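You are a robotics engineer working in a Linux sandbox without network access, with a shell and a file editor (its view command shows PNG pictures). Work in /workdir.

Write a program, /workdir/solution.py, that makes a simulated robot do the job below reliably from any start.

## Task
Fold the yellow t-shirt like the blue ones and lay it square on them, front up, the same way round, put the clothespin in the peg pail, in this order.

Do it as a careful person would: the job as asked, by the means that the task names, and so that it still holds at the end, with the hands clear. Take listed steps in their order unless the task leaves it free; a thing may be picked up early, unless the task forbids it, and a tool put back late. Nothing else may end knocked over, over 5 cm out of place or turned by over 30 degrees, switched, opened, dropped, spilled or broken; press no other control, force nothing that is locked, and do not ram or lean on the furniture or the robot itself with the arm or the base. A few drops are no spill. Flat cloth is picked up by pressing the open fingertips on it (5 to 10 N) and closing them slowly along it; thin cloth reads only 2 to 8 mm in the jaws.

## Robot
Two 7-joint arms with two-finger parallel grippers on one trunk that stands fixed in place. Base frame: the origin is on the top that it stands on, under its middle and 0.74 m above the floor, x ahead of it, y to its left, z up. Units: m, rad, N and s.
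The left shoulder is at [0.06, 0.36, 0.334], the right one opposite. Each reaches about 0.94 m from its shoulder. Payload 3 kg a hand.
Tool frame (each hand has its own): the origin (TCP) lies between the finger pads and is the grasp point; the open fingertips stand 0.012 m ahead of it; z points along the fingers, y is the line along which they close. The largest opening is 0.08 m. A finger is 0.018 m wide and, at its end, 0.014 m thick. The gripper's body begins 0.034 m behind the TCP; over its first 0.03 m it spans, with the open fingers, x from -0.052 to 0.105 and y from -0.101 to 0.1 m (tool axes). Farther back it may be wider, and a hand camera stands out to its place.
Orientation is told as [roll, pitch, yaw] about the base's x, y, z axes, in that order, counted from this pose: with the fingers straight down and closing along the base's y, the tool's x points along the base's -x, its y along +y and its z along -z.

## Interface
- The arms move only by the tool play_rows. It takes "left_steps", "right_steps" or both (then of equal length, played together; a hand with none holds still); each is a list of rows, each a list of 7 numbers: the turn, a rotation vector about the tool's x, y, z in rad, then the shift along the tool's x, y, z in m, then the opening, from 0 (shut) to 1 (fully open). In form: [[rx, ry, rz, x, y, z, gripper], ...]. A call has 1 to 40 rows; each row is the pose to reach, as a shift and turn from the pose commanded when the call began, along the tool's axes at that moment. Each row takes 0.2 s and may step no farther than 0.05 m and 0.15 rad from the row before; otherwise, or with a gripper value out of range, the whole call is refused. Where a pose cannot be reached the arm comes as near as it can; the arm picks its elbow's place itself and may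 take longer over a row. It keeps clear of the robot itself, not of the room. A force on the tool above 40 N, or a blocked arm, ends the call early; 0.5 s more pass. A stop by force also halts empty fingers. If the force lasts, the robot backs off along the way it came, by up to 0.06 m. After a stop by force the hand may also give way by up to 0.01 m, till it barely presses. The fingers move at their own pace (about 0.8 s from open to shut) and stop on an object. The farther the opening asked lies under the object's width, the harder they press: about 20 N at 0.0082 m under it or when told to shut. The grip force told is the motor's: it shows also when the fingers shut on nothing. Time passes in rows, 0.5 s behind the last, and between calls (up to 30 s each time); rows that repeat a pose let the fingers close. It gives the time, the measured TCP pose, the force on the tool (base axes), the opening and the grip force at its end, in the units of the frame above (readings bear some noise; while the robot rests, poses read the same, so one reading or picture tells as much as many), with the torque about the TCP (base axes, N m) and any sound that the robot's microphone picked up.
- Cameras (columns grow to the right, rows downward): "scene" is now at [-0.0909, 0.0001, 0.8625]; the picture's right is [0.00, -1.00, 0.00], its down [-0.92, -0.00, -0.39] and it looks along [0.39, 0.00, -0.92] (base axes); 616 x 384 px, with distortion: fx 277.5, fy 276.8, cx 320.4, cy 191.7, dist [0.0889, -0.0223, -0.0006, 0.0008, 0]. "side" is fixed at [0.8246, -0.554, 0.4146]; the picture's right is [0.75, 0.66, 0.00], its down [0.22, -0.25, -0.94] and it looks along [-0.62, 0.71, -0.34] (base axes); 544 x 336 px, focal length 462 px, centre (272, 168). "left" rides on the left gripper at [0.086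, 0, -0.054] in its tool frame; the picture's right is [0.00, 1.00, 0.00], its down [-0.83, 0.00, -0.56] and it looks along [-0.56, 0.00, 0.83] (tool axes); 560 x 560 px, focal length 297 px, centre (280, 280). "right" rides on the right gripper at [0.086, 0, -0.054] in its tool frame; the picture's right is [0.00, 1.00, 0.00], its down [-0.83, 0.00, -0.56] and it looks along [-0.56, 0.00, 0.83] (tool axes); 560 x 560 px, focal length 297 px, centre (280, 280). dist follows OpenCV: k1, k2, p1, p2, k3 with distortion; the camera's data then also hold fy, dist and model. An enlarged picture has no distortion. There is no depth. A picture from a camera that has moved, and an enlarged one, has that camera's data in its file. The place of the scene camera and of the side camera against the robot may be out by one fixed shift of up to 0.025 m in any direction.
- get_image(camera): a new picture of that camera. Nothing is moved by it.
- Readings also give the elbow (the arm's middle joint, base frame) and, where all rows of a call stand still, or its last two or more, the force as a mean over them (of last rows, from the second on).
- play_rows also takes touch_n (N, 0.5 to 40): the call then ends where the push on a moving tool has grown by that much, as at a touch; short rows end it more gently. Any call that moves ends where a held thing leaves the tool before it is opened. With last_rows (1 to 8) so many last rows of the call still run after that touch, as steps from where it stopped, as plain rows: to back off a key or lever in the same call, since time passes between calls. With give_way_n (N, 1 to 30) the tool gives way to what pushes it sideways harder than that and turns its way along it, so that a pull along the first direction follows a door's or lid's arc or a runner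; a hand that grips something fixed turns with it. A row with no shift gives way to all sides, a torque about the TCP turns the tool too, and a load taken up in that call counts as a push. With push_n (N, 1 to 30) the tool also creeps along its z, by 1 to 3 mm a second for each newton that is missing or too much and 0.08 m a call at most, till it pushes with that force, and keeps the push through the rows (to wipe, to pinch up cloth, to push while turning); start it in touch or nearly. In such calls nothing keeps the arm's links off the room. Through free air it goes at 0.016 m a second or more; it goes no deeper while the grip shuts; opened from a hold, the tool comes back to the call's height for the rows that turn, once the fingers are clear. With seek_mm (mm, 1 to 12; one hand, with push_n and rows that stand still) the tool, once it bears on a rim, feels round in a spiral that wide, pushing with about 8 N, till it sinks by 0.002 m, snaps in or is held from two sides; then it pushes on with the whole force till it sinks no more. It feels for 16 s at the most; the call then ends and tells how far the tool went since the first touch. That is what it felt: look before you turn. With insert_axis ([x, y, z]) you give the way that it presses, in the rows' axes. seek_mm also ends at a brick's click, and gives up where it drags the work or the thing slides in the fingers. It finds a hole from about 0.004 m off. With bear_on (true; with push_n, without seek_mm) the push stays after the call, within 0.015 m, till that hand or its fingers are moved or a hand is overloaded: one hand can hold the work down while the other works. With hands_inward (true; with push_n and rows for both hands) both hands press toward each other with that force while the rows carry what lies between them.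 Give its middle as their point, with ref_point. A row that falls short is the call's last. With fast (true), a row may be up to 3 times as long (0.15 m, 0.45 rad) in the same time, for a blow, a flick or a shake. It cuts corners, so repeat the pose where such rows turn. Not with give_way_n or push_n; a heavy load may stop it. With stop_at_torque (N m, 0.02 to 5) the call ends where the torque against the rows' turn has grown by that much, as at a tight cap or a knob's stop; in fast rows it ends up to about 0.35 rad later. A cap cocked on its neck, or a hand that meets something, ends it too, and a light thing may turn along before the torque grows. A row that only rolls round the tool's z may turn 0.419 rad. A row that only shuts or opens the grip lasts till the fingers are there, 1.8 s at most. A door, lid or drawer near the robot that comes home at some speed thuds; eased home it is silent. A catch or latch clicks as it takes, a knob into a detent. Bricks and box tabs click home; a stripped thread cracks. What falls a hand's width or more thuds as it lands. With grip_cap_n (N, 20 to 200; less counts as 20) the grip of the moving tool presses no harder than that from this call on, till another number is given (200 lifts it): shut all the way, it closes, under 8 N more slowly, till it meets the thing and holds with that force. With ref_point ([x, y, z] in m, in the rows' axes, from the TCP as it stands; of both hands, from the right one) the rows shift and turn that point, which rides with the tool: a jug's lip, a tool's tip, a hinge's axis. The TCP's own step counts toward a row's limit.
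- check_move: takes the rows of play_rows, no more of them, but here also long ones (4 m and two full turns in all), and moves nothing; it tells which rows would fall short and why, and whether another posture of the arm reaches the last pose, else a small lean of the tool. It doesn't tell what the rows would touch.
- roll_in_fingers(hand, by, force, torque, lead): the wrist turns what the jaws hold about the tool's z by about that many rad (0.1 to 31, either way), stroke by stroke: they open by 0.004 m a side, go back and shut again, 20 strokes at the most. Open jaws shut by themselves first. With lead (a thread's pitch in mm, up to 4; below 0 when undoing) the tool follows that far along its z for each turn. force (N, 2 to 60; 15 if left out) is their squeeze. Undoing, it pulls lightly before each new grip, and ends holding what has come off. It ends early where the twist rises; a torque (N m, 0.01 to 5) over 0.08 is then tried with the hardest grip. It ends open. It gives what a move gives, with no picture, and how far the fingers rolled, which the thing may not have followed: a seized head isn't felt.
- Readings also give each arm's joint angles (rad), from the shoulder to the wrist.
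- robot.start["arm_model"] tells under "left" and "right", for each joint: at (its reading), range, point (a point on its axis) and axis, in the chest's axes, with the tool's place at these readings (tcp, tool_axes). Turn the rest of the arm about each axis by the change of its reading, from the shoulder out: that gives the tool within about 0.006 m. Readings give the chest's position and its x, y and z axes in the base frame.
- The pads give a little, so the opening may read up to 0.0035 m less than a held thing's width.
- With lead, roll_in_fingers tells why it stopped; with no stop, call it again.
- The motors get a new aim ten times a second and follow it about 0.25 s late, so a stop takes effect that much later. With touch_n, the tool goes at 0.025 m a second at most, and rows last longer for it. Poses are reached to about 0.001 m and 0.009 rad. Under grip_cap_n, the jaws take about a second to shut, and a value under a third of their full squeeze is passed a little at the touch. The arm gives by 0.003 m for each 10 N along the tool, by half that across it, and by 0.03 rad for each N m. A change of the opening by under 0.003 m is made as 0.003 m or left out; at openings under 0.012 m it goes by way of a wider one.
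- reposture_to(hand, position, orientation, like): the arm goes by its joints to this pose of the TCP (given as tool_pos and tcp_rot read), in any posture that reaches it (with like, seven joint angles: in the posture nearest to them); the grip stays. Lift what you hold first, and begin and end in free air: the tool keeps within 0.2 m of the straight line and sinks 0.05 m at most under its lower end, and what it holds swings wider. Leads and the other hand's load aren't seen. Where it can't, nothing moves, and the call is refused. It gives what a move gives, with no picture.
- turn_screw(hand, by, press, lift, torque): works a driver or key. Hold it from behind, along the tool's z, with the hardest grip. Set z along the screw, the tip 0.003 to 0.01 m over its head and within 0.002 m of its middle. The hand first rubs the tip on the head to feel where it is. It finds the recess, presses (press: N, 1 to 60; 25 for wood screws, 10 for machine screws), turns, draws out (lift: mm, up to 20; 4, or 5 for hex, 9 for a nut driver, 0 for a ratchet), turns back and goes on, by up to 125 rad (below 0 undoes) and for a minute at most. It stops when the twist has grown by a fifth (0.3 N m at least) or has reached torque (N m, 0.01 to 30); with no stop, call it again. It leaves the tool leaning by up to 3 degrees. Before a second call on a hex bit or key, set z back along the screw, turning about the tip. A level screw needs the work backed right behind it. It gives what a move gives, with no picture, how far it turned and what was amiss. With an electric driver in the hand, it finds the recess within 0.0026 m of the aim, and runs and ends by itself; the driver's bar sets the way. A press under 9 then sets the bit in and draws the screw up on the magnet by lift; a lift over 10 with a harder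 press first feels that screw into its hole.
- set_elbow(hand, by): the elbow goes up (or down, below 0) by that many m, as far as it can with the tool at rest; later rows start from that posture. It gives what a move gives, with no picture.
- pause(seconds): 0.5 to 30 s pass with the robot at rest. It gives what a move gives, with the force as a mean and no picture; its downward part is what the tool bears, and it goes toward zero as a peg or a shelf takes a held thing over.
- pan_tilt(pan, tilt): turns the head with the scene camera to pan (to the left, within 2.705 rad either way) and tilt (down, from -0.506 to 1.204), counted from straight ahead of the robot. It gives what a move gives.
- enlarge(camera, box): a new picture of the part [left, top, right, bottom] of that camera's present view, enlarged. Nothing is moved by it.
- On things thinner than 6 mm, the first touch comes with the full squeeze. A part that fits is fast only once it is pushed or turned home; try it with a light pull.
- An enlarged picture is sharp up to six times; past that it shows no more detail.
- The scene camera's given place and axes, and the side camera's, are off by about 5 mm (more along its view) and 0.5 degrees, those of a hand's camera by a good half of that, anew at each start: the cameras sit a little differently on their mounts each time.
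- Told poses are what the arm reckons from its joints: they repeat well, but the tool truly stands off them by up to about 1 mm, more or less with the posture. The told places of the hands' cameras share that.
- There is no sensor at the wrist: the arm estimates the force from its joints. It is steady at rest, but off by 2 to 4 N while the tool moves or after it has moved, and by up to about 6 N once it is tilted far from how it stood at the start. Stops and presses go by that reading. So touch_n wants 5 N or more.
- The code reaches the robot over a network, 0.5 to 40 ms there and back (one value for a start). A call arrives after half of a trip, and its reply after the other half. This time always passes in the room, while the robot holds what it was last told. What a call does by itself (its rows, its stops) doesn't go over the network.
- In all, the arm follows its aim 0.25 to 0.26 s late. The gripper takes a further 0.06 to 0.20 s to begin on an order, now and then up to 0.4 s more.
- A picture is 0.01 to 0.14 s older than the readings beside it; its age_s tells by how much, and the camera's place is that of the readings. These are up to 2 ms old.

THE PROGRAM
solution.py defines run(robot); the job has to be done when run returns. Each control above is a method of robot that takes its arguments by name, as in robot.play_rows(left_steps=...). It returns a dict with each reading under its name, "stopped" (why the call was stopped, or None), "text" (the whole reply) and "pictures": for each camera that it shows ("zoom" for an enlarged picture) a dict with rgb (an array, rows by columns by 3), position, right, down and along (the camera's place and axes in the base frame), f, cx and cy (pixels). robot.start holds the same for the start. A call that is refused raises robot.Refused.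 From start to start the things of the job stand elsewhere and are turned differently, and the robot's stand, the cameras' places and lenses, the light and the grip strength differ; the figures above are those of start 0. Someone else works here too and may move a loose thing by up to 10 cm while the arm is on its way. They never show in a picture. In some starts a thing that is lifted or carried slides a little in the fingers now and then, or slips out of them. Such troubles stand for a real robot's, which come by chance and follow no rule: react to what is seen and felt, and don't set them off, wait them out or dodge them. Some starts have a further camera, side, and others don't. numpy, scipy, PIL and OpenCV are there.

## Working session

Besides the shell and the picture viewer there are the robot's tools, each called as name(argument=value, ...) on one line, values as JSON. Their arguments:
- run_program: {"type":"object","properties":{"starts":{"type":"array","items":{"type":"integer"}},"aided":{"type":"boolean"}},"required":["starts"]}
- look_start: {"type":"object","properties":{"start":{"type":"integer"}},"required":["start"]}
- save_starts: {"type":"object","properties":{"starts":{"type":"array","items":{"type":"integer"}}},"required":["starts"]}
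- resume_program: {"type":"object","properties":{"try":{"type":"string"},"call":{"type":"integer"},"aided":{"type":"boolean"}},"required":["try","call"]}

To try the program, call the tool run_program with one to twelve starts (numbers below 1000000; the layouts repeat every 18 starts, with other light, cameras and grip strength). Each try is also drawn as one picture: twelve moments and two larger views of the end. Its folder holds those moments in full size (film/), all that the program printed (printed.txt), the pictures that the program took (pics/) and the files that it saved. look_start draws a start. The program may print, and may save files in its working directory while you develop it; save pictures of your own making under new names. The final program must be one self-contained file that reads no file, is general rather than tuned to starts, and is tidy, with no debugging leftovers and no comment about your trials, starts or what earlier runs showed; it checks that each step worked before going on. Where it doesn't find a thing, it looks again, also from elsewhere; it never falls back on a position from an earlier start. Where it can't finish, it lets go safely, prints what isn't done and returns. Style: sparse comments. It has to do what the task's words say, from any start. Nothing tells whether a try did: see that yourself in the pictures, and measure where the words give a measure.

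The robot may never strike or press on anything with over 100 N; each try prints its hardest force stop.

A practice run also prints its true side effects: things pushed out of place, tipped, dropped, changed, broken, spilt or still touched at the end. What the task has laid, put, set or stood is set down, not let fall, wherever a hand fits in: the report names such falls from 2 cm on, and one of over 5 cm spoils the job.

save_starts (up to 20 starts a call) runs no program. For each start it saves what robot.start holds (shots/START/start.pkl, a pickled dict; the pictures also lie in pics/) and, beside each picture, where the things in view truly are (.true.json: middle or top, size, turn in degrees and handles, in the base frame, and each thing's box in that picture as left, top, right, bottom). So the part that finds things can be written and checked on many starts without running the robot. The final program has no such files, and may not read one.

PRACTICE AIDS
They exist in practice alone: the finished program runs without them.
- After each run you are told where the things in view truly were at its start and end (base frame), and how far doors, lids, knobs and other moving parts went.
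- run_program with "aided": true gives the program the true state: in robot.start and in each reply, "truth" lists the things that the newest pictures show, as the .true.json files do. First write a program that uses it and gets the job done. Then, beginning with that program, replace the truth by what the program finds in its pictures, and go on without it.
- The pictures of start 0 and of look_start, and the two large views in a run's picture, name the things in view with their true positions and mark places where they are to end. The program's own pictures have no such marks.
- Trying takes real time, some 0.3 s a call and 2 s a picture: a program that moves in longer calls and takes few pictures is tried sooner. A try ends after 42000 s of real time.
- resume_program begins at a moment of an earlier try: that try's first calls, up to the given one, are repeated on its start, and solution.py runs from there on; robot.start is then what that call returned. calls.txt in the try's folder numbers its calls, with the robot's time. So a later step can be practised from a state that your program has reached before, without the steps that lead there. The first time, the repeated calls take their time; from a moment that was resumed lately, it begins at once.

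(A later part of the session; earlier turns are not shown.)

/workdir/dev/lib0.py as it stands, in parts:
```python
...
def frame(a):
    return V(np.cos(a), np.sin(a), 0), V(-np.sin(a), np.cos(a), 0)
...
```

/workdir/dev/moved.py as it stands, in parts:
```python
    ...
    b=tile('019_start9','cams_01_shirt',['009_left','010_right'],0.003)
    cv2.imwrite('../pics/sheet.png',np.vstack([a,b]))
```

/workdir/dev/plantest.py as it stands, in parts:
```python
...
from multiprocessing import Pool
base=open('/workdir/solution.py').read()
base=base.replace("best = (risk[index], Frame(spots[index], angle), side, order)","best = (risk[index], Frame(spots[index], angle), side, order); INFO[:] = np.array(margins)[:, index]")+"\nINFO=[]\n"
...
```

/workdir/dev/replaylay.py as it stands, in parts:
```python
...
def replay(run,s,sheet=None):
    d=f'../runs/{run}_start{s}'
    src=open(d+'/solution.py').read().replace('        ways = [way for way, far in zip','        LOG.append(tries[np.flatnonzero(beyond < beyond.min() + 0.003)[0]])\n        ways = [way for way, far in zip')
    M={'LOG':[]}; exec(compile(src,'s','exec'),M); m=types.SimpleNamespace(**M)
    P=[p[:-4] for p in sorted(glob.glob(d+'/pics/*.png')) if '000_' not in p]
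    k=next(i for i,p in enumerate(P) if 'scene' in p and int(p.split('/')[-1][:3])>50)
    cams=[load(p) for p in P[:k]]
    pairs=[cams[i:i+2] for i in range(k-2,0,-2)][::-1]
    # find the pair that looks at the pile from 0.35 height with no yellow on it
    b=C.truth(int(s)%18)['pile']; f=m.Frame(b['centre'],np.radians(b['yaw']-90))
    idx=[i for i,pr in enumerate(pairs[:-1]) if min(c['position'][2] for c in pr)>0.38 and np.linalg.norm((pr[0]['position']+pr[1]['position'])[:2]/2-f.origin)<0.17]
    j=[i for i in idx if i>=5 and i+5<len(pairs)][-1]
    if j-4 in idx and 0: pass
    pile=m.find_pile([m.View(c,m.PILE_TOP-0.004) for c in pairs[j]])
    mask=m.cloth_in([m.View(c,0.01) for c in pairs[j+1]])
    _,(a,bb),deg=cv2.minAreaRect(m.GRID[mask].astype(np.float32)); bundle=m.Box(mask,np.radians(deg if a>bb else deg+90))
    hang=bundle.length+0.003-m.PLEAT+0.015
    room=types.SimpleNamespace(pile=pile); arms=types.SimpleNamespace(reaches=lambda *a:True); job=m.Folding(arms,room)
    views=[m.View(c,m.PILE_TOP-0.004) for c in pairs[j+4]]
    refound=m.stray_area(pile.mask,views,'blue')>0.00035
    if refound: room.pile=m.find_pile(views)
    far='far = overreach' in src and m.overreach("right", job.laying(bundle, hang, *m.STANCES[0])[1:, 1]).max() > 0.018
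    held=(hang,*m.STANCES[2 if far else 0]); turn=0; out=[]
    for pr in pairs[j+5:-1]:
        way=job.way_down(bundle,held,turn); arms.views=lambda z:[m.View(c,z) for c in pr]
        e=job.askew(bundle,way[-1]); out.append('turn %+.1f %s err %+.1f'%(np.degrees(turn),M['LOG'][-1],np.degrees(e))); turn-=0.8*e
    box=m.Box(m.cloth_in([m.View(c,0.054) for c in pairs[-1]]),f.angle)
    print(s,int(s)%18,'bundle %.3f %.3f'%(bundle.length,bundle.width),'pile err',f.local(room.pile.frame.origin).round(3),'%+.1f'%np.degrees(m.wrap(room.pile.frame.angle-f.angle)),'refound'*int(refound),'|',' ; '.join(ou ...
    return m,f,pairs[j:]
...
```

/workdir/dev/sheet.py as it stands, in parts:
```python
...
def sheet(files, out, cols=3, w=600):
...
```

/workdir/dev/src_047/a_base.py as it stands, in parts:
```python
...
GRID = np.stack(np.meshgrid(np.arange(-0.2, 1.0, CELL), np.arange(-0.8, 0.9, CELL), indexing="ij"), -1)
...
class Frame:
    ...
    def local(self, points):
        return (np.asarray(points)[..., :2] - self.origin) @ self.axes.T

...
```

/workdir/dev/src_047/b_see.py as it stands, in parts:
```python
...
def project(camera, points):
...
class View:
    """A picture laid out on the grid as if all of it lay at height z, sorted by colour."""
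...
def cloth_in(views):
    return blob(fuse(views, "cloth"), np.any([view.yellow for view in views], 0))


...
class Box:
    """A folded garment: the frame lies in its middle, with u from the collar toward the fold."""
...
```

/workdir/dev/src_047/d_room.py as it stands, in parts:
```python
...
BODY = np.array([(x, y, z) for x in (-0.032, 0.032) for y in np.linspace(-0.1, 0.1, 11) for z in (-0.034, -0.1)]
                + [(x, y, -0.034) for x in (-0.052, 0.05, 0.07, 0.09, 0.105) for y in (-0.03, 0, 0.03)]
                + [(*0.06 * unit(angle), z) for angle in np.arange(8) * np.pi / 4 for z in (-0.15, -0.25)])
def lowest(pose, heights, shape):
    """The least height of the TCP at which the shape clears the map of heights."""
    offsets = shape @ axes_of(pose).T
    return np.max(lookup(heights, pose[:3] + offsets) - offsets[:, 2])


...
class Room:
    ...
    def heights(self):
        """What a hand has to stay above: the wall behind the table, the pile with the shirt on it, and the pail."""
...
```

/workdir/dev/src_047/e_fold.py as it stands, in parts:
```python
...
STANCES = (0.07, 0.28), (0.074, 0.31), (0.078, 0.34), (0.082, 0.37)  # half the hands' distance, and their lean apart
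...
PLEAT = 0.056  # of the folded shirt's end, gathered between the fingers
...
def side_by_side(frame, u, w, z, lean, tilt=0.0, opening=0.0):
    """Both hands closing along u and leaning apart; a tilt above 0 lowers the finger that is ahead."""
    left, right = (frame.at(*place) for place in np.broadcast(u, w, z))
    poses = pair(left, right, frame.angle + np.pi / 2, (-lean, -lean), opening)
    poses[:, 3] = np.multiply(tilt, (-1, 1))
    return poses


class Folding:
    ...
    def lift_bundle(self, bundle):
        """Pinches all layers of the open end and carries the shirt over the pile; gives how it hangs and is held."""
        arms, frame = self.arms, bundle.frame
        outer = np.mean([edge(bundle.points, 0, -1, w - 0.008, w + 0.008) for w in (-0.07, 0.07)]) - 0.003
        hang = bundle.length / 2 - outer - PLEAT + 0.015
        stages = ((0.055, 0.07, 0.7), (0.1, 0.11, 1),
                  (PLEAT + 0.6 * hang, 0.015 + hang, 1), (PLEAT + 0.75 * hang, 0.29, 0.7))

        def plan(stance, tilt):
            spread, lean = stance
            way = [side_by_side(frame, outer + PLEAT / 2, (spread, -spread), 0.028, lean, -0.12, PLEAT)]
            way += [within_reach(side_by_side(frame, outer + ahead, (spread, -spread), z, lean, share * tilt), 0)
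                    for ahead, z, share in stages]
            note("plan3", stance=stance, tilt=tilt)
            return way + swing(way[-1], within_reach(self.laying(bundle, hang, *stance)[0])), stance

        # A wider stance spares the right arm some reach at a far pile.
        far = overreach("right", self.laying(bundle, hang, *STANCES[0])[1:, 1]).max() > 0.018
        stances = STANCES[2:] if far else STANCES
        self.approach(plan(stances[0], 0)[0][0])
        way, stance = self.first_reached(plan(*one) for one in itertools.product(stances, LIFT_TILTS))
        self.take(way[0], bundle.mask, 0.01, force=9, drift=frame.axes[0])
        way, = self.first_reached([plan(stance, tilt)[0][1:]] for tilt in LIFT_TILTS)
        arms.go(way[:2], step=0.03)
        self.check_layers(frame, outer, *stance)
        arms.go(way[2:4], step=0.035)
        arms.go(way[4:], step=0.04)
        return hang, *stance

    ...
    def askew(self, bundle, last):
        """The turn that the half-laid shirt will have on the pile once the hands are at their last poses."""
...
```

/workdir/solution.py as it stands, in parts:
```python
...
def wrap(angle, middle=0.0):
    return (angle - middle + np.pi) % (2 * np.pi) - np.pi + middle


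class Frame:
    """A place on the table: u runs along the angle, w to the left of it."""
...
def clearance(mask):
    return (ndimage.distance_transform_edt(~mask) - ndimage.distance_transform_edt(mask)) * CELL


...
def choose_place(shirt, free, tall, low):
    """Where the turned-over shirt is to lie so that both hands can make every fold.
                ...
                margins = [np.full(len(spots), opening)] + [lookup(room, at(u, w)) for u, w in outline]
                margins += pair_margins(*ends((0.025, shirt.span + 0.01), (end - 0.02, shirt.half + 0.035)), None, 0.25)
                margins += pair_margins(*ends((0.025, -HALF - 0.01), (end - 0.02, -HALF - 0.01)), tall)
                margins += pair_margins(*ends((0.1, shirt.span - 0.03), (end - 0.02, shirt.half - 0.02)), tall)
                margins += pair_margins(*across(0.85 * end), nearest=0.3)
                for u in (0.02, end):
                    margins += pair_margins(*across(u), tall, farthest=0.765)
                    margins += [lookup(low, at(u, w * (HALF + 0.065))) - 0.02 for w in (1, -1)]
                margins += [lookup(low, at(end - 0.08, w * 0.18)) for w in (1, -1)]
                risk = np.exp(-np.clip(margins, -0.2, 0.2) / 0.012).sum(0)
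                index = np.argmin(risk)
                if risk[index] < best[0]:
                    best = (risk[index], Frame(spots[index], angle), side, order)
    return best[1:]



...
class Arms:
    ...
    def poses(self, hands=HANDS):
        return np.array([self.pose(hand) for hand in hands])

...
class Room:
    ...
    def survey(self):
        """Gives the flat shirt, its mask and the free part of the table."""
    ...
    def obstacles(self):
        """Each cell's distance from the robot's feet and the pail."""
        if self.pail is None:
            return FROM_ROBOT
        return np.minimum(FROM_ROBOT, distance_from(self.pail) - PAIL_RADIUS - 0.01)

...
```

```bash
cd /workdir/dev; cat > laysheet.py <<'E'
from replaylay import *
rows=[]
for spec in sys.argv[1:]:
    run,s=spec.split(':'); m,f,pairs=replay(run,s)
    def rect(c,z,R=0.17,N=300):
        t=np.linspace(-R,R,N); P=f.origin+t[:,None,None]*f.axes[0]+t[None,:,None]*f.axes[1]
        im=cv2.remap(c['rgb'],m.project(c,np.dstack([P,np.full(P.shape[:2],z)])),None,cv2.INTER_CUBIC)[...,::-1].copy()
        im=np.clip(255*(im/255.)**0.7,0,255).astype(np.uint8); k=lambda v:int(round((v+R)/(2*R)*(N-1)))
        cv2.rectangle(im,(k(-0.0945),k(-0.1145)),(k(0.0945),k(0.1145)),(0,0,255),1); return im
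    im=np.hstack([rect(c,0.046) for c in pairs[5]+pairs[-2]]+[rect(c,0.056) for c in pairs[-1]]); cv2.putText(im,s,(5,22),0,0.8,(0,255,255),2); rows.append(im)
cv2.imwrite('../pics/sheet.png',np.vstack(rows))
E
python laysheet.py 047:155 047:173 046:137 047:154 047:172
```

```text
155 11 bundle 0.225 0.178 pile err [ 0.003 -0.006] -0.5  | turn +0.0 (0.2, 0, 0) err -5.7 ; turn +4.5 (0.3, 0, 0) err -3.0 ; turn +7.0 (0.3, 0.008, 0) err -0.2 | final [-0.    -0.006] +6.0 size 0.213 0.186
173 11 bundle 0.212 0.178 pile err [ 0.003 -0.006] -0.6  | turn +0.0 (0.2, 0, 0) err -8.2 ; turn +6.6 (0.3, 0.004, 0) err -5.0 ; turn +10.6 (0.3, 0.016, 0) err -0.3 | final [ 0.001 -0.016] +5.1 size 0.208 0.184
137 11 bundle 0.220 0.180 pile err [ 0.002 -0.004] -0.1  | turn +0.0 (0.2, 0.008, 0) err -7.1 ; turn +5.7 (0.3, 0.012, 0) err -4.0 ; turn +8.9 (0.3, 0.016, 0) err -2.2 | final [-0.007 -0.013] +1.8 size 0.214 0.190
154 10 bundle 0.214 0.182 pile err [ 0.001 -0.005] +0.1  | turn +0.0 (0, 0.004, 0.016) err +0.7 ; turn -0.5 (0, 0.004, 0.016) err -1.9 | final [ 0.012 -0.007] -5.6 size 0.207 0.180
172 10 bundle 0.217 0.175 pile err [ 0.005 -0.004] -0.4  | turn +0.0 (0, 0.004, 0.016) err -3.1 | final [ 0.01  -0.009] -1.7 size 0.212 0.174
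```

View /workdir/pics/sheet.png

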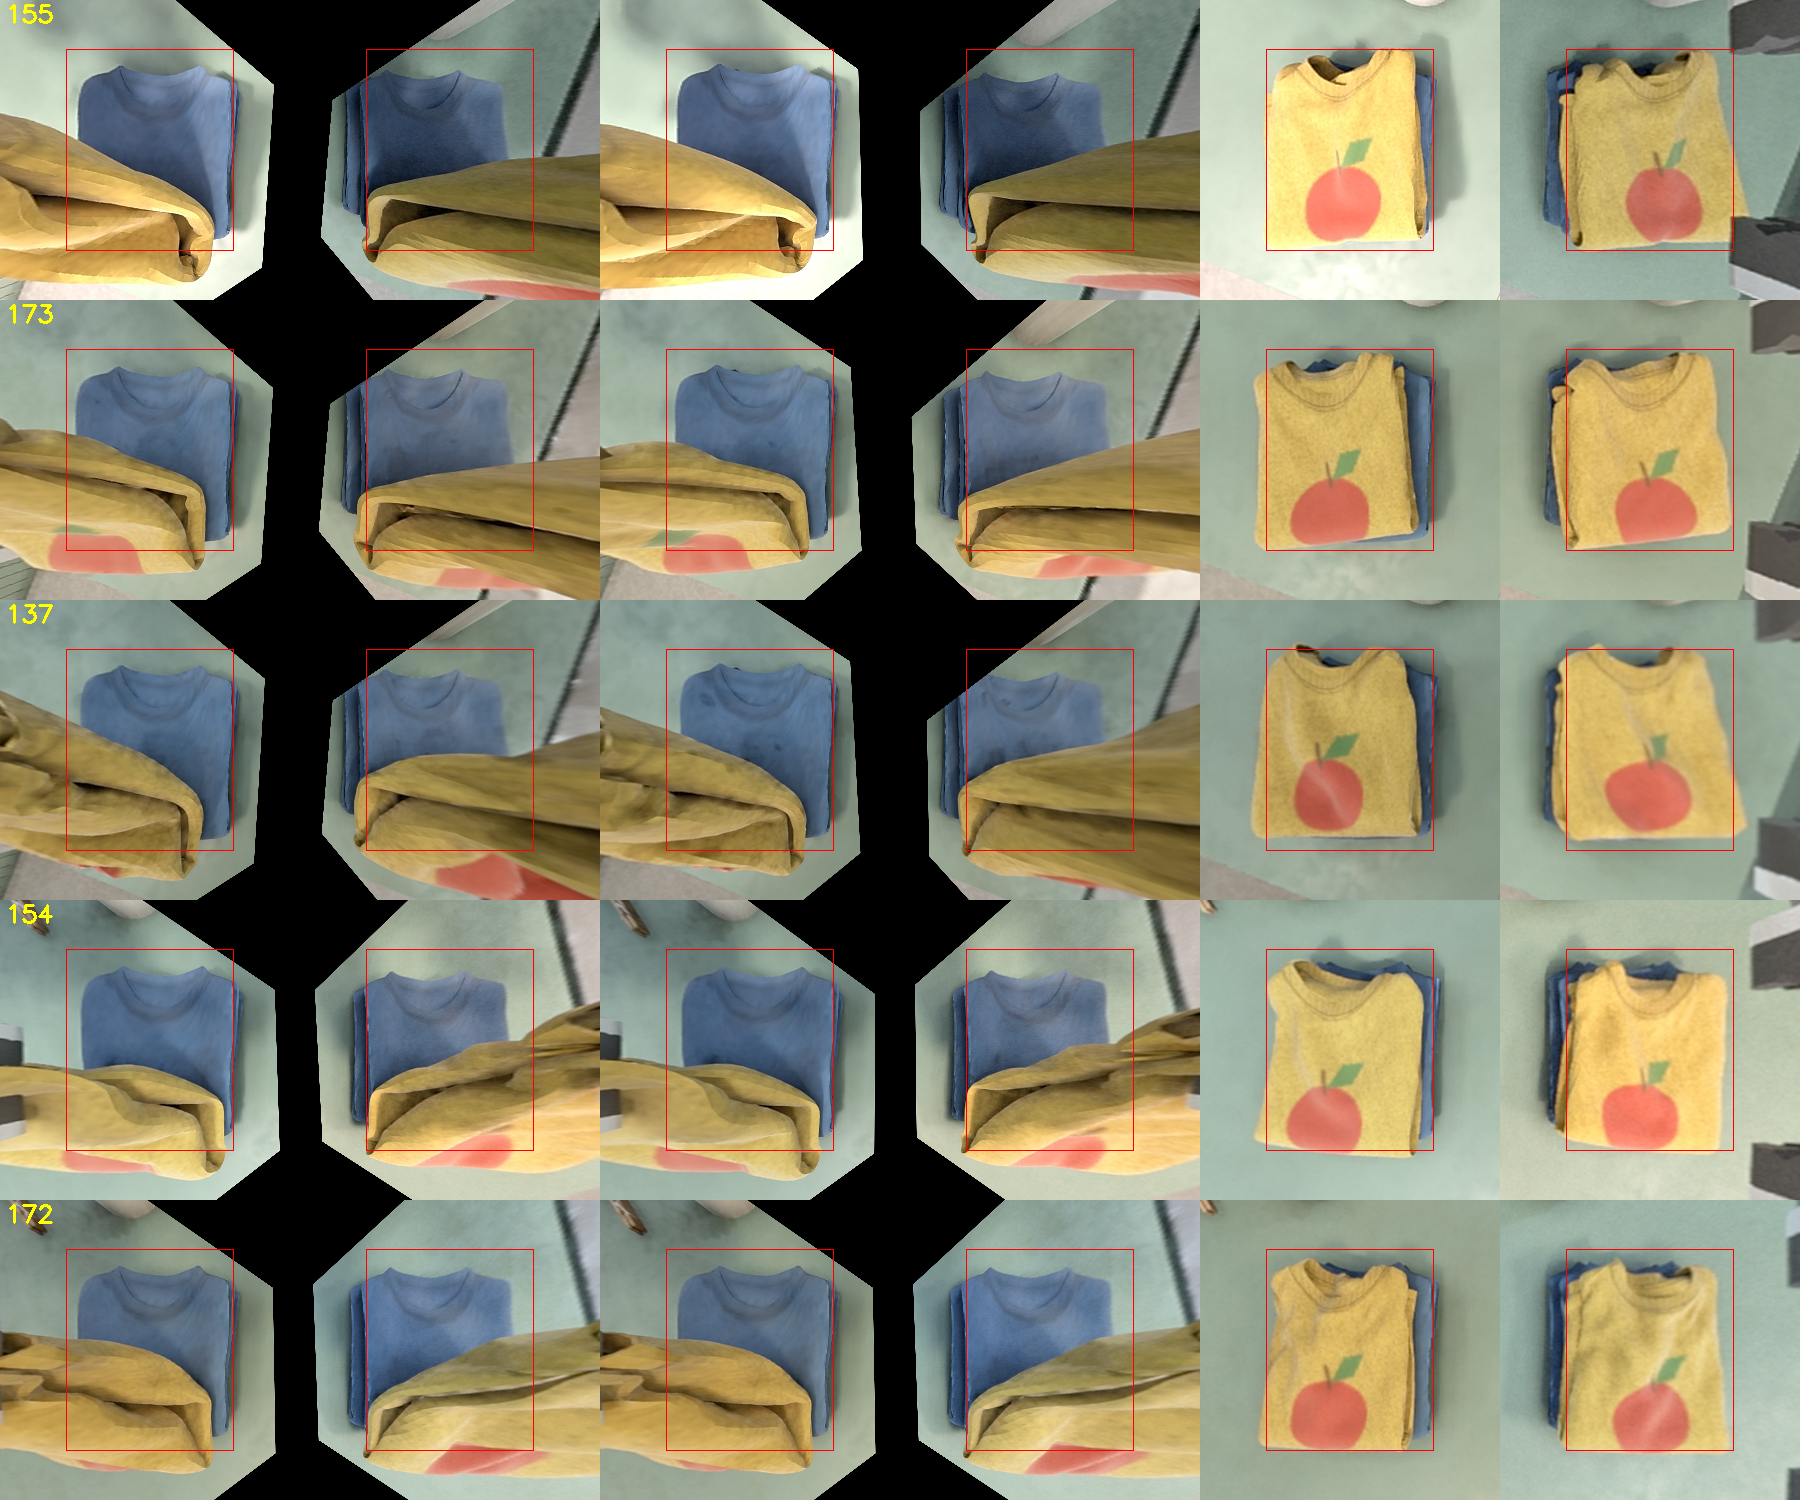

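```bash
cd /workdir/dev; cat > laysheet2.py <<'E'
from replaylay import *
rows=[]
for spec in sys.argv[1:]:
    run,s=spec.split(':'); m,f,pairs=replay(run,s)
    def rect(c,z,R=0.22,N=260):
        t=np.linspace(-R,R,N); P=f.origin+t[:,None,None]*f.axes[0]+t[None,:,None]*f.axes[1]
        im=cv2.remap(c['rgb'],m.project(c,np.dstack([P,np.full(P.shape[:2],z)])),None,cv2.INTER_CUBIC)[...,::-1].copy()
        im=np.clip(255*(im/255.)**0.7,0,255).astype(np.uint8); k=lambda v:int(round((v+R)/(2*R)*(N-1)))
        cv2.rectangle(im,(k(-0.0945),k(-0.1145)),(k(0.0945),k(0.1145)),(0,0,255),1); return im
    for h in (0,1):
        im=np.hstack([rect(p[h],0.042) for p in pairs[:6]+pairs[-1:]]); cv2.putText(im,s,(5,22),0,0.8,(0,255,255),2); rows.append(im)
cv2.imwrite('../pics/sheet.png',np.vstack(rows))
E
python laysheet2.py 047:145 047:163; ls ../runs/047_start145/film
```

```text
145 1 bundle 0.208 0.179 pile err [ 0.002 -0.006] -0.6  | turn +0.0 (0, 0, 0) err +0.3 | final [-0.003 -0.005] -0.3 size 0.206 0.177
163 1 bundle 0.216 0.183 pile err [ 0.001 -0.005] -1.1  | turn +0.0 (0, 0, 0) err +2.5 ; turn -2.0 (0, 0, 0) err +0.6 | final [-0.012  0.005] +2.9 size 0.209 0.187
00_0s.png
01_7s.png
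02_26s.png
03_37s.png
04_55s.png
05_80s.png
06_95s.png
07_115s.png
08_129s.png
09_146s.png
10_177s.png
11_188s.png
```

View /workdir/pics/sheet.png

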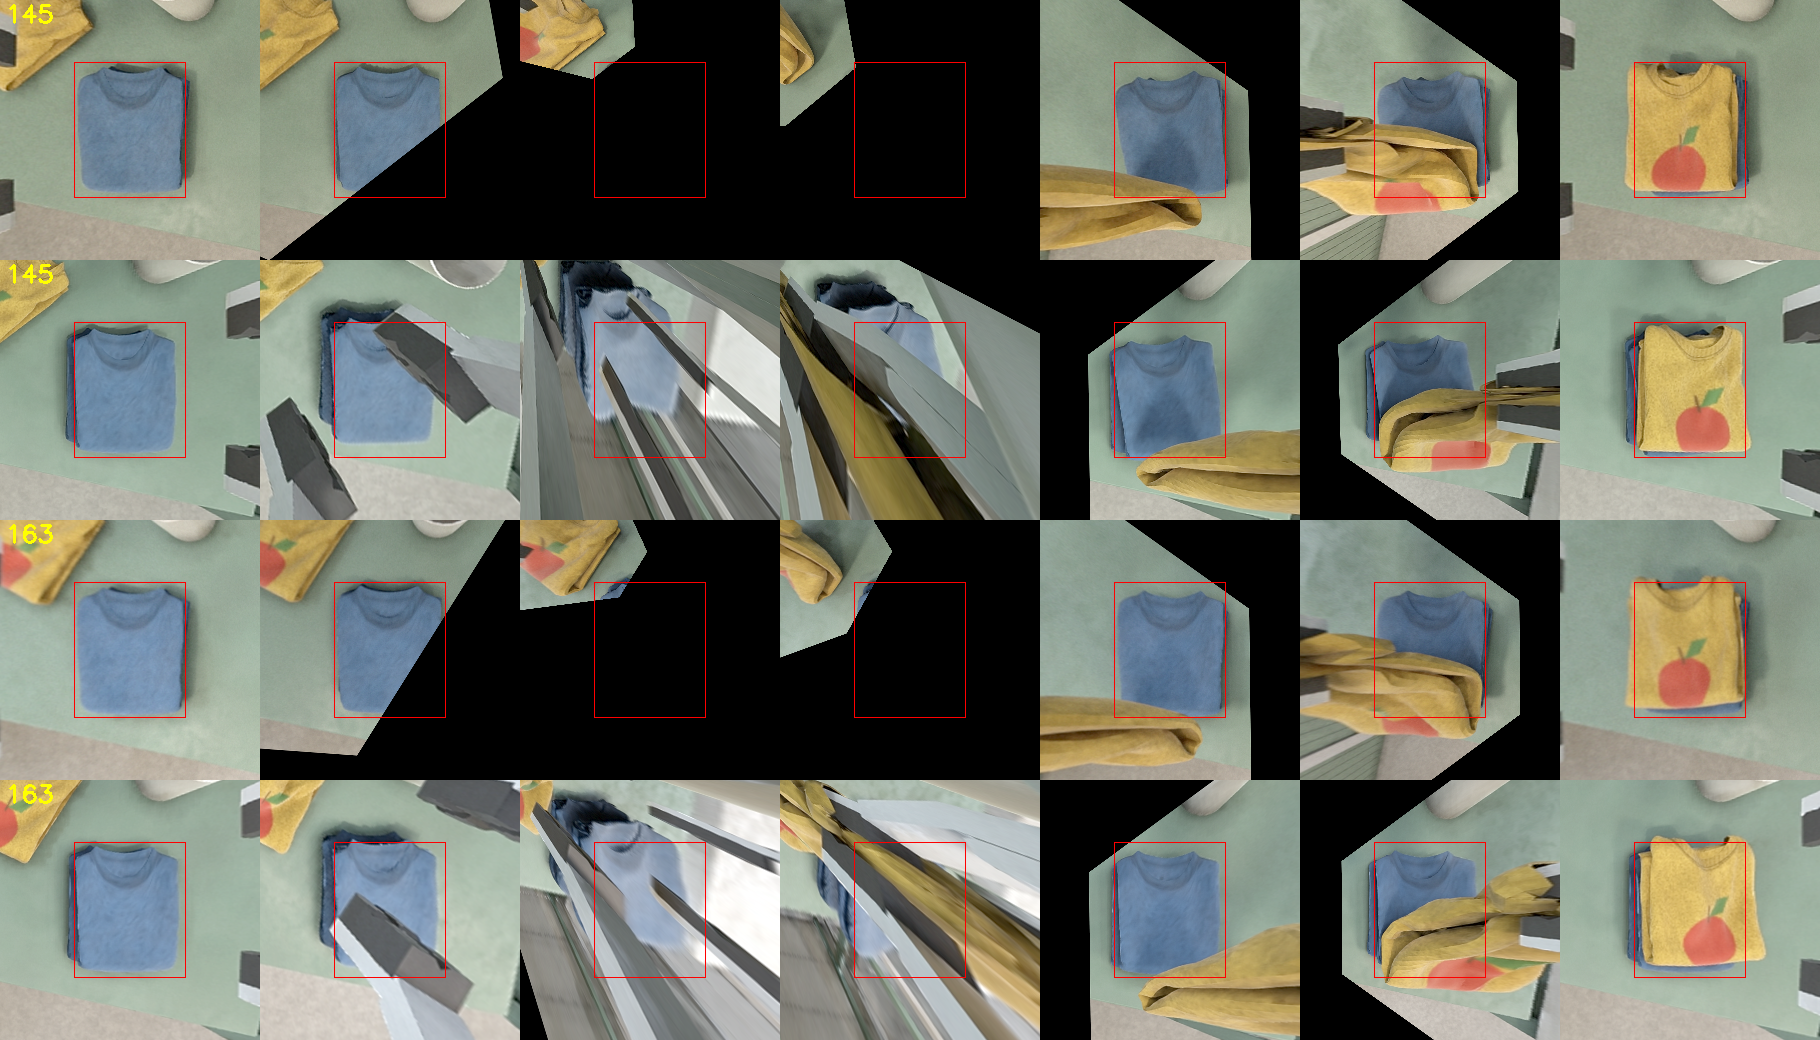

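```bash
cd /workdir/dev; cat > handclear.py <<'E'
from replaylay import *
import io,contextlib
for spec in sys.argv[1:]:
  run,ss=spec.split(':')
  for s in ss.split(','):
    with contextlib.redirect_stdout(io.StringIO()): m,f,pairs=replay(run,s)
    out=[]
    for name,pr,down in (('pinch',pairs[2],0.06),('peel',pairs[3],0)):
        c=pr[0]; y=c['right']; x=-0.829*c['down']-0.559*c['along']; z=np.cross(x,y); R=np.column_stack([x,y,z]); tcp=c['position']-R@[0.086,0,-0.054]-[0,0,down]
        P=tcp+m.BODY@R.T; L=np.abs(f.local(P))-[0.1145,0.0945]; d=np.where(L.max(1)>0,np.linalg.norm(np.maximum(L,0),axis=1),L.max(1))
        low=P[:,2]<0.048
        k=np.argmin(np.where(low,d,9)); out.append('%s tcp %s gap %.3f at %s z %.3f'%(name,tcp.round(3),d[k] if low.any() else 9,m.BODY[k].round(3),P[k,2]))
    mask=m.cloth_in([m.View(c,0.01) for c in pairs[1]]); _,(a,bb),deg=cv2.minAreaRect(m.GRID[mask].astype(np.float32)); b=m.Box(mask,np.radians(deg if a>bb else deg+90))
    print(s,int(s)%18,'bundle',b.frame.origin.round(3),round(np.degrees(b.frame.angle)),' | '.join(out))
E
timeout 570 python handclear.py 047:145,163,158,161,152,157,156,154 046:125,122,123,124,128,130,120; cat pileclear.py
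```

```text
145 1 bundle [ 0.333 -0.025] 140 pinch tcp [0.322 0.084 0.02 ] gap -0.028 at [ 0.105  0.03  -0.034] z 0.026 | peel tcp [0.374 0.031 0.108] gap 9.000 at [-0.032 -0.1   -0.034] z 0.109
163 1 bundle [ 0.319 -0.002] 159 pinch tcp [0.329 0.094 0.019] gap -0.015 at [ 0.105  0.03  -0.034] z 0.026 | peel tcp [0.336 0.075 0.109] gap 9.000 at [-0.032 -0.1   -0.034] z 0.111
158 14 bundle [ 0.346 -0.011] 147 pinch tcp [0.322 0.096 0.018] gap -0.022 at [ 0.105  0.03  -0.034] z 0.025 | peel tcp [0.379 0.052 0.108] gap 9.000 at [-0.032 -0.1   -0.034] z 0.111
161 17 bundle [0.32  0.021] 162 pinch tcp [0.33  0.092 0.019] gap -0.011 at [ 0.105  0.03  -0.034] z 0.025 | peel tcp [0.341 0.082 0.109] gap 9.000 at [-0.032 -0.1   -0.034] z 0.110
152 8 bundle [0.336 0.004] 144 pinch tcp [0.319 0.102 0.019] gap 0.058 at [ 0.105 -0.03  -0.034] z 0.019 | peel tcp [0.371 0.066 0.11 ] gap 9.000 at [-0.032 -0.1   -0.034] z 0.111
157 13 bundle [ 0.35 -0.04] 40 pinch tcp [ 0.252 -0.032  0.018] gap 0.417 at [ 0.032  0.04  -0.034] z 0.046 | peel tcp [0.298 0.008 0.108] gap 9.000 at [-0.032 -0.1   -0.034] z 0.110
156 12 bundle [0.34  0.027] 145 pinch tcp [0.331 0.115 0.02 ] gap 0.047 at [ 0.105 -0.03  -0.034] z 0.020 | peel tcp [0.37  0.092 0.109] gap 9.000 at [-0.032 -0.1   -0.034] z 0.111
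154 10 bundle [ 0.35  -0.046] 40 pinch tcp [ 0.255 -0.036  0.019] gap 0.409 at [ 0.032  0.04  -0.034] z 0.047 | peel tcp [0.303 0.006 0.108] gap 9.000 at [-0.032 -0.1   -0.034] z 0.110
125 17 bundle [0.336 0.015] 144 pinch tcp [0.324 0.109 0.019] gap -0.029 at [ 0.105  0.03  -0.034] z 0.025 | peel tcp [0.372 0.076 0.108] gap 9.000 at [-0.032 -0.1   -0.034] z 0.111
122 14 bundle [0.324 0.019] 153 pinch tcp [0.324 0.096 0.019] gap -0.022 at [ 0.105  0.03  -0.034] z 0.025 | peel tcp [0.347 0.086 0.108] gap 9.000 at [-0.032 -0.1   -0.034] z 0.111
123 15 bundle [ 0.341 -0.042] 42 pinch tcp [ 0.246 -0.035  0.018] gap 0.412 at [ 0.032  0.04  -0.034] z 0.046 | peel tcp [0.287 0.005 0.109] gap 9.000 at [-0.032 -0.1   -0.034] z 0.111
124 16 bundle [ 0.356 -0.046] 42 pinch tcp [ 0.252 -0.045  0.018] gap 0.437 at [ 0.032  0.04  -0.034] z 0.046 | peel tcp [0.303 0.001 0.108] gap 9.000 at [-0.032 -0.1   -0.034] z 0.109
128 2 bundle [ 0.358 -0.062] 43 pinch tcp [ 0.256 -0.065  0.018] gap 0.417 at [ 0.032  0.04  -0.034] z 0.046 | peel tcp [ 0.304 -0.017  0.108] gap 9.000 at [-0.032 -0.1   -0.034] z 0.110
130 4 bundle [0.331 0.02 ] 149 pinch tcp [0.322 0.105 0.02 ] gap 0.098 at [ 0.105 -0.03  -0.034] z 0.019 | peel tcp [0.358 0.086 0.109] gap 9.000 at [-0.032 -0.1   -0.034] z 0.110
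120 12 bundle [0.334 0.017] 148 pinch tcp [0.323 0.102 0.019] gap 0.061 at [ 0.105 -0.03  -0.034] z 0.019 | peel tcp [0.364 0.082 0.108] gap 9.000 at [-0.032 -0.1   -0.034] z 0.110
import sys,io,contextlib,numpy as np
from multiprocessing import Pool
src=open('mock.py').read().replace("if __name__=='__main__':","if 0:")
G={}; exec(src,G); M=G['M']
def job(i):
    worst={}; orig=M['Arms'].go; cp=M['choose_place']; info=[]
    def go(arms,way,hands=M['HANDS'],step=0.045,**k):
        r=arms.robot
        if r.stage in ('turn_over','fold_side','fold_half','lay_on_pile') and not getattr(r,'laying',0):
            for poses in arms.filled(way,hands,0.01):
                for h,p in zip(hands,poses):
                    P=p[:3]+np.vstack([M['BODY'],M['FINGERS']])@M['axes_of'](p).T; P=P[P[:,2]<0.05]
                    if len(P):
                        d=np.linalg.norm(np.maximum(np.abs(r.pile.local(P))-[0.1145,0.0945],0),axis=1)+np.minimum((np.abs(r.pile.local(P))-[0.1145,0.0945]).max(1),0)
                        worst[r.stage]=min(worst.get(r.stage,9),d.min())
        return orig(arms,way,hands,step,**k)
    wd=M['Folding'].way_down
    def w(self,*a): self.arms.robot.laying=1; return wd(self,*a)
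    M['Arms'].go=go; M['Folding'].way_down=w; M['Tidying'].put_away=lambda s:None
    with contextlib.redirect_stdout(io.StringIO()) as out: r,j=G['test'](i)
    return '%d %s at %s %.0f side %d order %d %s'%(i,[round(float(v),3) for v in worst.values()],j.strip.origin.round(3),np.degrees(j.strip.angle),j.side,j.order,[l[:3] for l in r.log if l[0]!='lay_on_pile'][:1])
with Pool(8,maxtasksperchild=1) as p:
    for l in p.imap(job,range(18)): print(l)
```

```bash
cd /workdir/dev; cat > replayplan.py <<'E'
import sys, glob, types, numpy as np, json, cv2
from multiprocessing import Pool
def load(p):
    c=json.load(open(p+'.json')); c={k:(np.array(v) if isinstance(v,list) else v) for k,v in c.items()}
    c['rgb']=cv2.imread(p+'.png')[...,::-1].copy(); return c
base=open('/workdir/solution.py').read().replace("best = (risk[index], Frame(spots[index], angle), side, order)","best = (risk[index], Frame(spots[index], angle), side, order); LOG[:]=np.array(margins)[:,index]")
names=['open']+['outl%d'%i for i in range(16)]
def pm(n,tall): return [n+h+k for h in 'LR' for k in ['near','far','gap']+(['t1','t2','t3'] if tall else [])]
names+=pm('hang',0)+pm('laid',1)+pm('side',1)+pm('mid',0)+pm('collar',1)+['lowC1','lowC2']+pm('hem',1)+['lowH1','lowH2','br1','br2']
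VAR={'now':('',''),'m15':("w * 0.18)) for","w * 0.18)) - 0.015 for"),'m30':("w * 0.18)) for","w * 0.18)) - 0.03 for")}
def job(a):
    run,s=a; d=f'../runs/{run}_start{s}'; P=[p[:-4] for p in sorted(glob.glob(d+'/pics/*.png')) if '000_' not in p]; out=[]
    for name,(x,y) in VAR.items():
        M={'LOG':[]}; exec(compile(base.replace(x,y) if x else base,'s','exec'),M); m=types.SimpleNamespace(**M)
        arms=types.SimpleNamespace(sweep=lambda *a:None,picture=lambda c:load(P[0]),look=lambda p,a,z:[m.View(load(q),z) for q in P[1:3]])
        room=m.Room(arms); shirt,mask,free=room.survey()
        f,side,order=m.choose_place(shirt,free,room.obstacles(),m.clearance(room.pile.mask)); L=np.array(M['LOG'])
        out.append('%s %s %s %.0f side %d order %d  '%(s,name,f.origin.round(2),np.degrees(f.angle),side,order)+' '.join('%s %.3f'%(names[i],L[i]) for i in np.argsort(L)[:7]))
    return '\n'.join(out)
if __name__=='__main__':
    J=[(sp.split(':')[0],s) for sp in sys.argv[1:] for s in sp.split(':')[1].split(',')]
    with Pool(8) as p:
        for l in p.imap(job,J): print(l)
E
timeout 570 python replayplan.py 047:145,163,158,161,152,156 046:125,122
```

```text
145 now [ 0.58 -0.24] 140 side 1 order -1  collarLfar 0.001 lowH2 0.002 br2 0.002 midRnear 0.004 laidLt3 0.006 hemLt1 0.011 sideRnear 0.018
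145 m15 [ 0.58 -0.25] 140 side 1 order -1  collarLfar -0.005 midRnear -0.005 br2 -0.005 lowH2 0.003 laidLt3 0.016 sideRnear 0.018 hemLt1 0.021
145 m30 [ 0.62 -0.13] 160 side 1 order -1  br2 -0.008 midRnear -0.007 hangRgap -0.004 hemLt3 0.000 hemRnear 0.002 laidLt2 0.003 hemRt1 0.017
163 now [ 0.63 -0.12] 160 side 1 order -1  hangRgap 0.004 midRnear 0.006 br2 0.008 hemLt3 0.009 outl0 0.012 laidLt2 0.015 hemRnear 0.015
163 m15 [ 0.63 -0.12] 160 side 1 order -1  br2 -0.007 hangRgap 0.004 midRnear 0.006 hemLt3 0.009 outl0 0.012 laidLt2 0.015 hemRnear 0.015
163 m30 [ 0.62 -0.12] 160 side 1 order -1  br2 -0.012 midRnear 0.001 hangRgap 0.003 hemLt3 0.005 laidLt2 0.008 hemLnear 0.009 hemRnear 0.011
158 now [ 0.6  -0.21] 145 side 1 order -1  midRnear 0.007 lowH2 0.011 br2 0.014 collarLfar 0.015 open 0.023 sideLt3 0.027 outl0 0.028
158 m15 [ 0.6  -0.21] 145 side 1 order -1  br2 -0.001 midRnear 0.007 lowH2 0.011 collarLfar 0.015 open 0.023 sideLt3 0.027 outl0 0.028
158 m30 [ 0.6  -0.22] 145 side 1 order -1  br2 -0.006 midRnear -0.002 collarLfar 0.009 lowH2 0.017 open 0.023 outl0 0.026 hemRnear 0.027
161 now [ 0.63 -0.11] 160 side 1 order -1  open 0.006 hemLnear 0.009 hangRgap 0.012 midRnear 0.014 br2 0.016 outl0 0.016 hemRt1 0.023
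161 m15 [ 0.63 -0.11] 160 side 1 order -1  br2 0.001 open 0.006 hemLnear 0.009 hangRgap 0.012 midRnear 0.014 outl0 0.016 hemRt1 0.023
161 m30 [ 0.62 -0.11] 160 side 1 order -1  br2 -0.004 hemLnear 0.002 open 0.006 midRnear 0.009 hangRgap 0.012 hemRt1 0.013 hemRnear 0.021
152 now [ 0.6  -0.19] 145 side 1 order -1  outl0 0.020 sideLt3 0.023 midRnear 0.024 collarLfar 0.027 laidLt3 0.035 hemRt1 0.045 hemLnear 0.046
152 m15 [ 0.6  -0.19] 145 side 1 order -1  outl0 0.020 sideLt3 0.023 midRnear 0.024 collarLfar 0.027 laidLt3 0.035 hemRt1 0.045 hemLnear 0.046
152 m30 [ 0.6  -0.19] 145 side 1 order -1  outl0 0.020 sideLt3 0.023 midRnear 0.024 collarLfar 0.027 br2 0.032 laidLt3 0.035 hemRt1 0.045
156 now [ 0.61 -0.18] 145 side 1 order -1  outl0 0.018 open 0.023 collarLfar 0.025 sideLt3 0.025 laidLt3 0.036 midRnear 0.038 hemLnear 0.040
156 m15 [ 0.61 -0.18] 145 side 1 order -1  outl0 0.018 open 0.023 collarLfar 0.025 sideLt3 0.025 laidLt3 0.036 midRnear 0.038 hemLnear 0.040
156 m30 [ 0.61 -0.18] 145 side 1 order -1  outl0 0.018 open 0.023 collarLfar 0.025 sideLt3 0.025 laidLt3 0.036 midRnear 0.038 hemLnear 0.040
125 now [ 0.62 -0.14] 155 side 1 order -1  br2 0.008 open 0.010 midRnear 0.013 hemLnear 0.014 sideLt3 0.020 hemRt1 0.020 outl0 0.022
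125 m15 [ 0.63 -0.11] 160 side 1 order -1  hemLnear 0.004 br2 0.008 open 0.010 hangRgap 0.012 midRnear 0.013 outl0 0.016 hemRt1 0.017
125 m30 [ 0.63 -0.11] 160 side 1 order -1  br2 -0.007 hemLnear 0.004 open 0.010 hangRgap 0.012 midRnear 0.013 outl0 0.016 hemRt1 0.017
122 now [ 0.6  -0.21] 145 side 1 order -1  br2 0.006 midRnear 0.007 lowH2 0.013 collarLfar 0.015 outl0 0.020 sideLt3 0.021 open 0.021
122 m15 [ 0.6  -0.22] 145 side 1 order -1  midRnear -0.001 br2 0.001 collarLfar 0.009 lowH2 0.017 outl0 0.020 open 0.021 sideLt3 0.023
122 m30 [ 0.58 -0.24] 140 side 1 order -1  br2 -0.008 collarLfar 0.001 lowH2 0.004 midRnear 0.004 sideLt3 0.016 sideRnear 0.017 open 0.021
```

```bash
cd /workdir/dev; python - <<'E'
p='src/e_fold.py'; s=open(p).read()
a="""            way = [side_by_side(frame, outer + PLEAT / 2, (spread, -spread), 0.028, lean, -0.12, PLEAT)]
"""
assert a in s
s=s.replace(a,a+"""            # A hand next to the pile leans less, which keeps its camera above it, and the other one more.
            cramped = np.array([lowest(pose, heights, BODY) > 0.04 for pose in way[0]], float)
            way[0][:, 4] = np.maximum(way[0][:, 4] + 0.12 * (cramped - cramped[::-1]), -STANCES[-1][1])
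""")
a="""        arms, frame = self.arms, bundle.frame
        outer ="""
assert a in s
s=s.replace(a,"""        arms, frame, heights = self.arms, bundle.frame, self.room.heights()
        outer =""")
open(p,'w').write(s)
E
grep -n "def askew" -A42 src/e_fold.py
```

```text
263:    def askew(self, bundle, last):
264-        """The turn that the half-laid shirt will have on the pile once the hands are at their last poses."""
265-        pile, middles, weights = self.room.pile, [], []
266-        local, far = pile.frame.local(GRID), pile.length / 2 - 0.04
267-        views = self.arms.views(PILE_TOP + 0.004)
268-        for view, sign in zip(views, (1, -1)):
269-            with suppress(Failed):
270-                side = edge(local[blob(view.cloth & (np.abs(local) < 0.14).all(-1))], 1, sign, far - 0.02, far + 0.02)
271-                sight = view.camera["position"] - pile.frame.at(far, side, PILE_TOP)
272-                middles.append(side - sign * bundle.width / 2)
273-                weights.append(sight[2] ** 2 / (sight @ sight))
274-        hands = pile.frame.local(last).mean(0)
275-        turn = (np.average(middles, weights=weights) - hands[1]) / (far - hands[0]) if middles else 0.0
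276-        show("landed", self, pile.mask, views, pile.frame)
277-        note("landed", middles=np.array(middles), weights=np.array(weights), hands=hands, turn=np.degrees(turn))
278-        return turn if abs(turn) < 0.3 else 0.0
279-
280-    def lay_on_pile(self):
281-        """Lays the folded shirt on the pile, the fold first."""
282-        arms, room = self.arms, self.room
283-        views = arms.look(room.pile.frame.origin, room.pile.frame.angle + np.pi / 2, PILE_TOP)
284-        room.pile = room.seek(find_pile, PILE_TOP - 0.004, [view.camera for view in views])
285-        arms.home()
286-        bundle = self.find_bundle()
287-        held = self.lift_bundle(bundle)
288-        snap(self, "above pile")
289-        views = arms.views(PILE_TOP - 0.004)
290-        if stray_area(room.pile.mask, views, "blue") > 0.00035:
291-            room.pile = find_pile(views)
292-        turn = 0.0
293-        for tries_left in (2, 1, 0):
294-            way = self.way_down(bundle, held, turn)
295-            arms.go(way[:4], step=0.025)
296-            error = self.askew(bundle, way[-1])
297-            if abs(error) < 0.03 + 0.01 * (2 - tries_left) or not tries_left:
298-                break
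299-            arms.go(way[2::-1], step=0.03)
300-            turn -= 0.8 * error
301-        arms.go(way[4:], step=0.025)
302-        snap(self, "on pile")
303-        arms.let_go(-room.pile.frame.axes[0], OPEN_BUNDLE + smoothing(0.03))
304-        snap(self, "after")
305-        truth(self, "after")
```

```bash
cd /workdir/dev; python - <<'E'
p='src/e_fold.py'; s=open(p).read()
s=s.replace('''    def askew(self, bundle, last):
        """The turn that the half-laid shirt will have on the pile once the hands are at their last poses."""''','''    def askew(self, bundle, way):
        """The turn that the half-laid shirt will have on the pile at the way's end."""''')
s=s.replace('''        hands = pile.frame.local(last).mean(0)
        turn = (np.average(middles, weights=weights) - hands[1]) / (far - hands[0]) if middles else 0.0
''','''        if not middles:
            return 0.0
        hands, skew = pile.frame.local(way[-1]).mean(0), wrap(way[-1][0, 5] - way[1][0, 5])
        # Laid on the skew, the shirt swings on a little as the hands straighten.
        turn = (np.average(middles, weights=weights) - hands[1]) / (far - hands[0]) + 0.28 * skew
''')
s=s.replace("self.askew(bundle, way[-1])","self.askew(bundle, way)")
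open(p,'w').write(s)
s=open('replaylay.py').read().replace("job.askew(bundle,way[-1])","job.askew(bundle,way if 'bundle, way):' in src else way[-1])"); open('replaylay.py','w').write(s)
E
python final.py; diff final_047.py ../solution.py; timeout 280 python mock.py 1 11 2>&1 | tail; timeout 280 python pileclear.py
```

```text
1285 lines
907c907
<         arms, frame = self.arms, bundle.frame
---
>         arms, frame, heights = self.arms, bundle.frame, self.room.heights()
915a916,918
>             # A hand next to the pile leans less, which keeps its camera above it, and the other one more.
>             cramped = np.array([lowest(pose, heights, BODY) > 0.04 for pose in way[0]], float)
>             way[0][:, 4] = np.maximum(way[0][:, 4] + 0.12 * (cramped - cramped[::-1]), -STANCES[-1][1])
942,943c945,946
<     def askew(self, bundle, last):
<         """The turn that the half-laid shirt will have on the pile once the hands are at their last poses."""
---
>     def askew(self, bundle, way):
>         """The turn that the half-laid shirt will have on the pile at the way's end."""
953,954c956,960
<         hands = pile.frame.local(last).mean(0)
<         turn = (np.average(middles, weights=weights) - hands[1]) / (far - hands[0]) if middles else 0.0
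---
>         if not middles:
>             return 0.0
>         hands, skew = pile.frame.local(way[-1]).mean(0), wrap(way[-1][0, 5] - way[1][0, 5])
>         # Laid on the skew, the shirt swings on a little as the hands straighten.
>         turn = (np.average(middles, weights=weights) - hands[1]) / (far - hands[0]) + 0.28 * skew
972c978
<             error = self.askew(bundle, way[-1])
---
>             error = self.askew(bundle, way)
1 times [30.3, 13.7, 19.1, 27.2, 1.7, 25.0]
11 times [31.3, 22.7, 24.5, 36.2, 6.1, 27.2]
0 [0.02, 0.16, -0.007, -0.004] at [ 0.61  -0.219] 145 side 1 order -1 []
1 [0.066, 0.159, -0.007, 0.01] at [ 0.62  -0.149] 155 side 1 order -1 []
2 [0.097, 0.116, -0.041, 0.387] at [0.591 0.179] -140 side -1 order 1 []
3 [0.028, 0.168, -0.0, 0.001] at [ 0.591 -0.199] 140 side 1 order -1 []
4 [0.138, 0.278, 0.107, 0.109] at [ 0.6   -0.189] 145 side 1 order -1 []
5 [0.092, 0.228, 0.057, 0.061] at [ 0.61  -0.209] 145 side 1 order -1 []
6 [0.042, 0.175, 0.004, 0.01] at [ 0.6   -0.219] 145 side 1 order -1 []
7 [0.139, 0.163, 0.004, 0.435] at [0.601 0.179] -140 side -1 order 1 []
8 [0.094, 0.235, 0.063, 0.065] at [ 0.6   -0.189] 145 side 1 order -1 []
9 [-0.043, 0.012, -0.047, 0.28] at [0.479 0.221] -120 side 1 order 1 []
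10 [0.124, 0.141, -0.036, 0.394] at [0.601 0.179] -140 side -1 order 1 []
11 [0.165, 0.155, 0.014, 0.428] at [0.601 0.179] -140 side -1 order 1 []
12 [0.08, 0.211, 0.043, 0.048] at [ 0.591 -0.199] 140 side 1 order -1 []
13 [0.039, 0.119, -0.029, 0.385] at [0.601 0.179] -140 side -1 order 1 []
14 [0.014, 0.144, -0.018, -0.015] at [ 0.581 -0.219] 140 side 1 order -1 []
15 [0.045, 0.123, -0.052, 0.39] at [0.601 0.179] -140 side -1 order 1 []
16 [0.104, 0.152, -0.023, 0.416] at [0.601 0.179] -140 side -1 order 1 []
17 [0.064, 0.149, -0.007, 0.01] at [ 0.621 -0.138] 155 side 1 order -1 []
```

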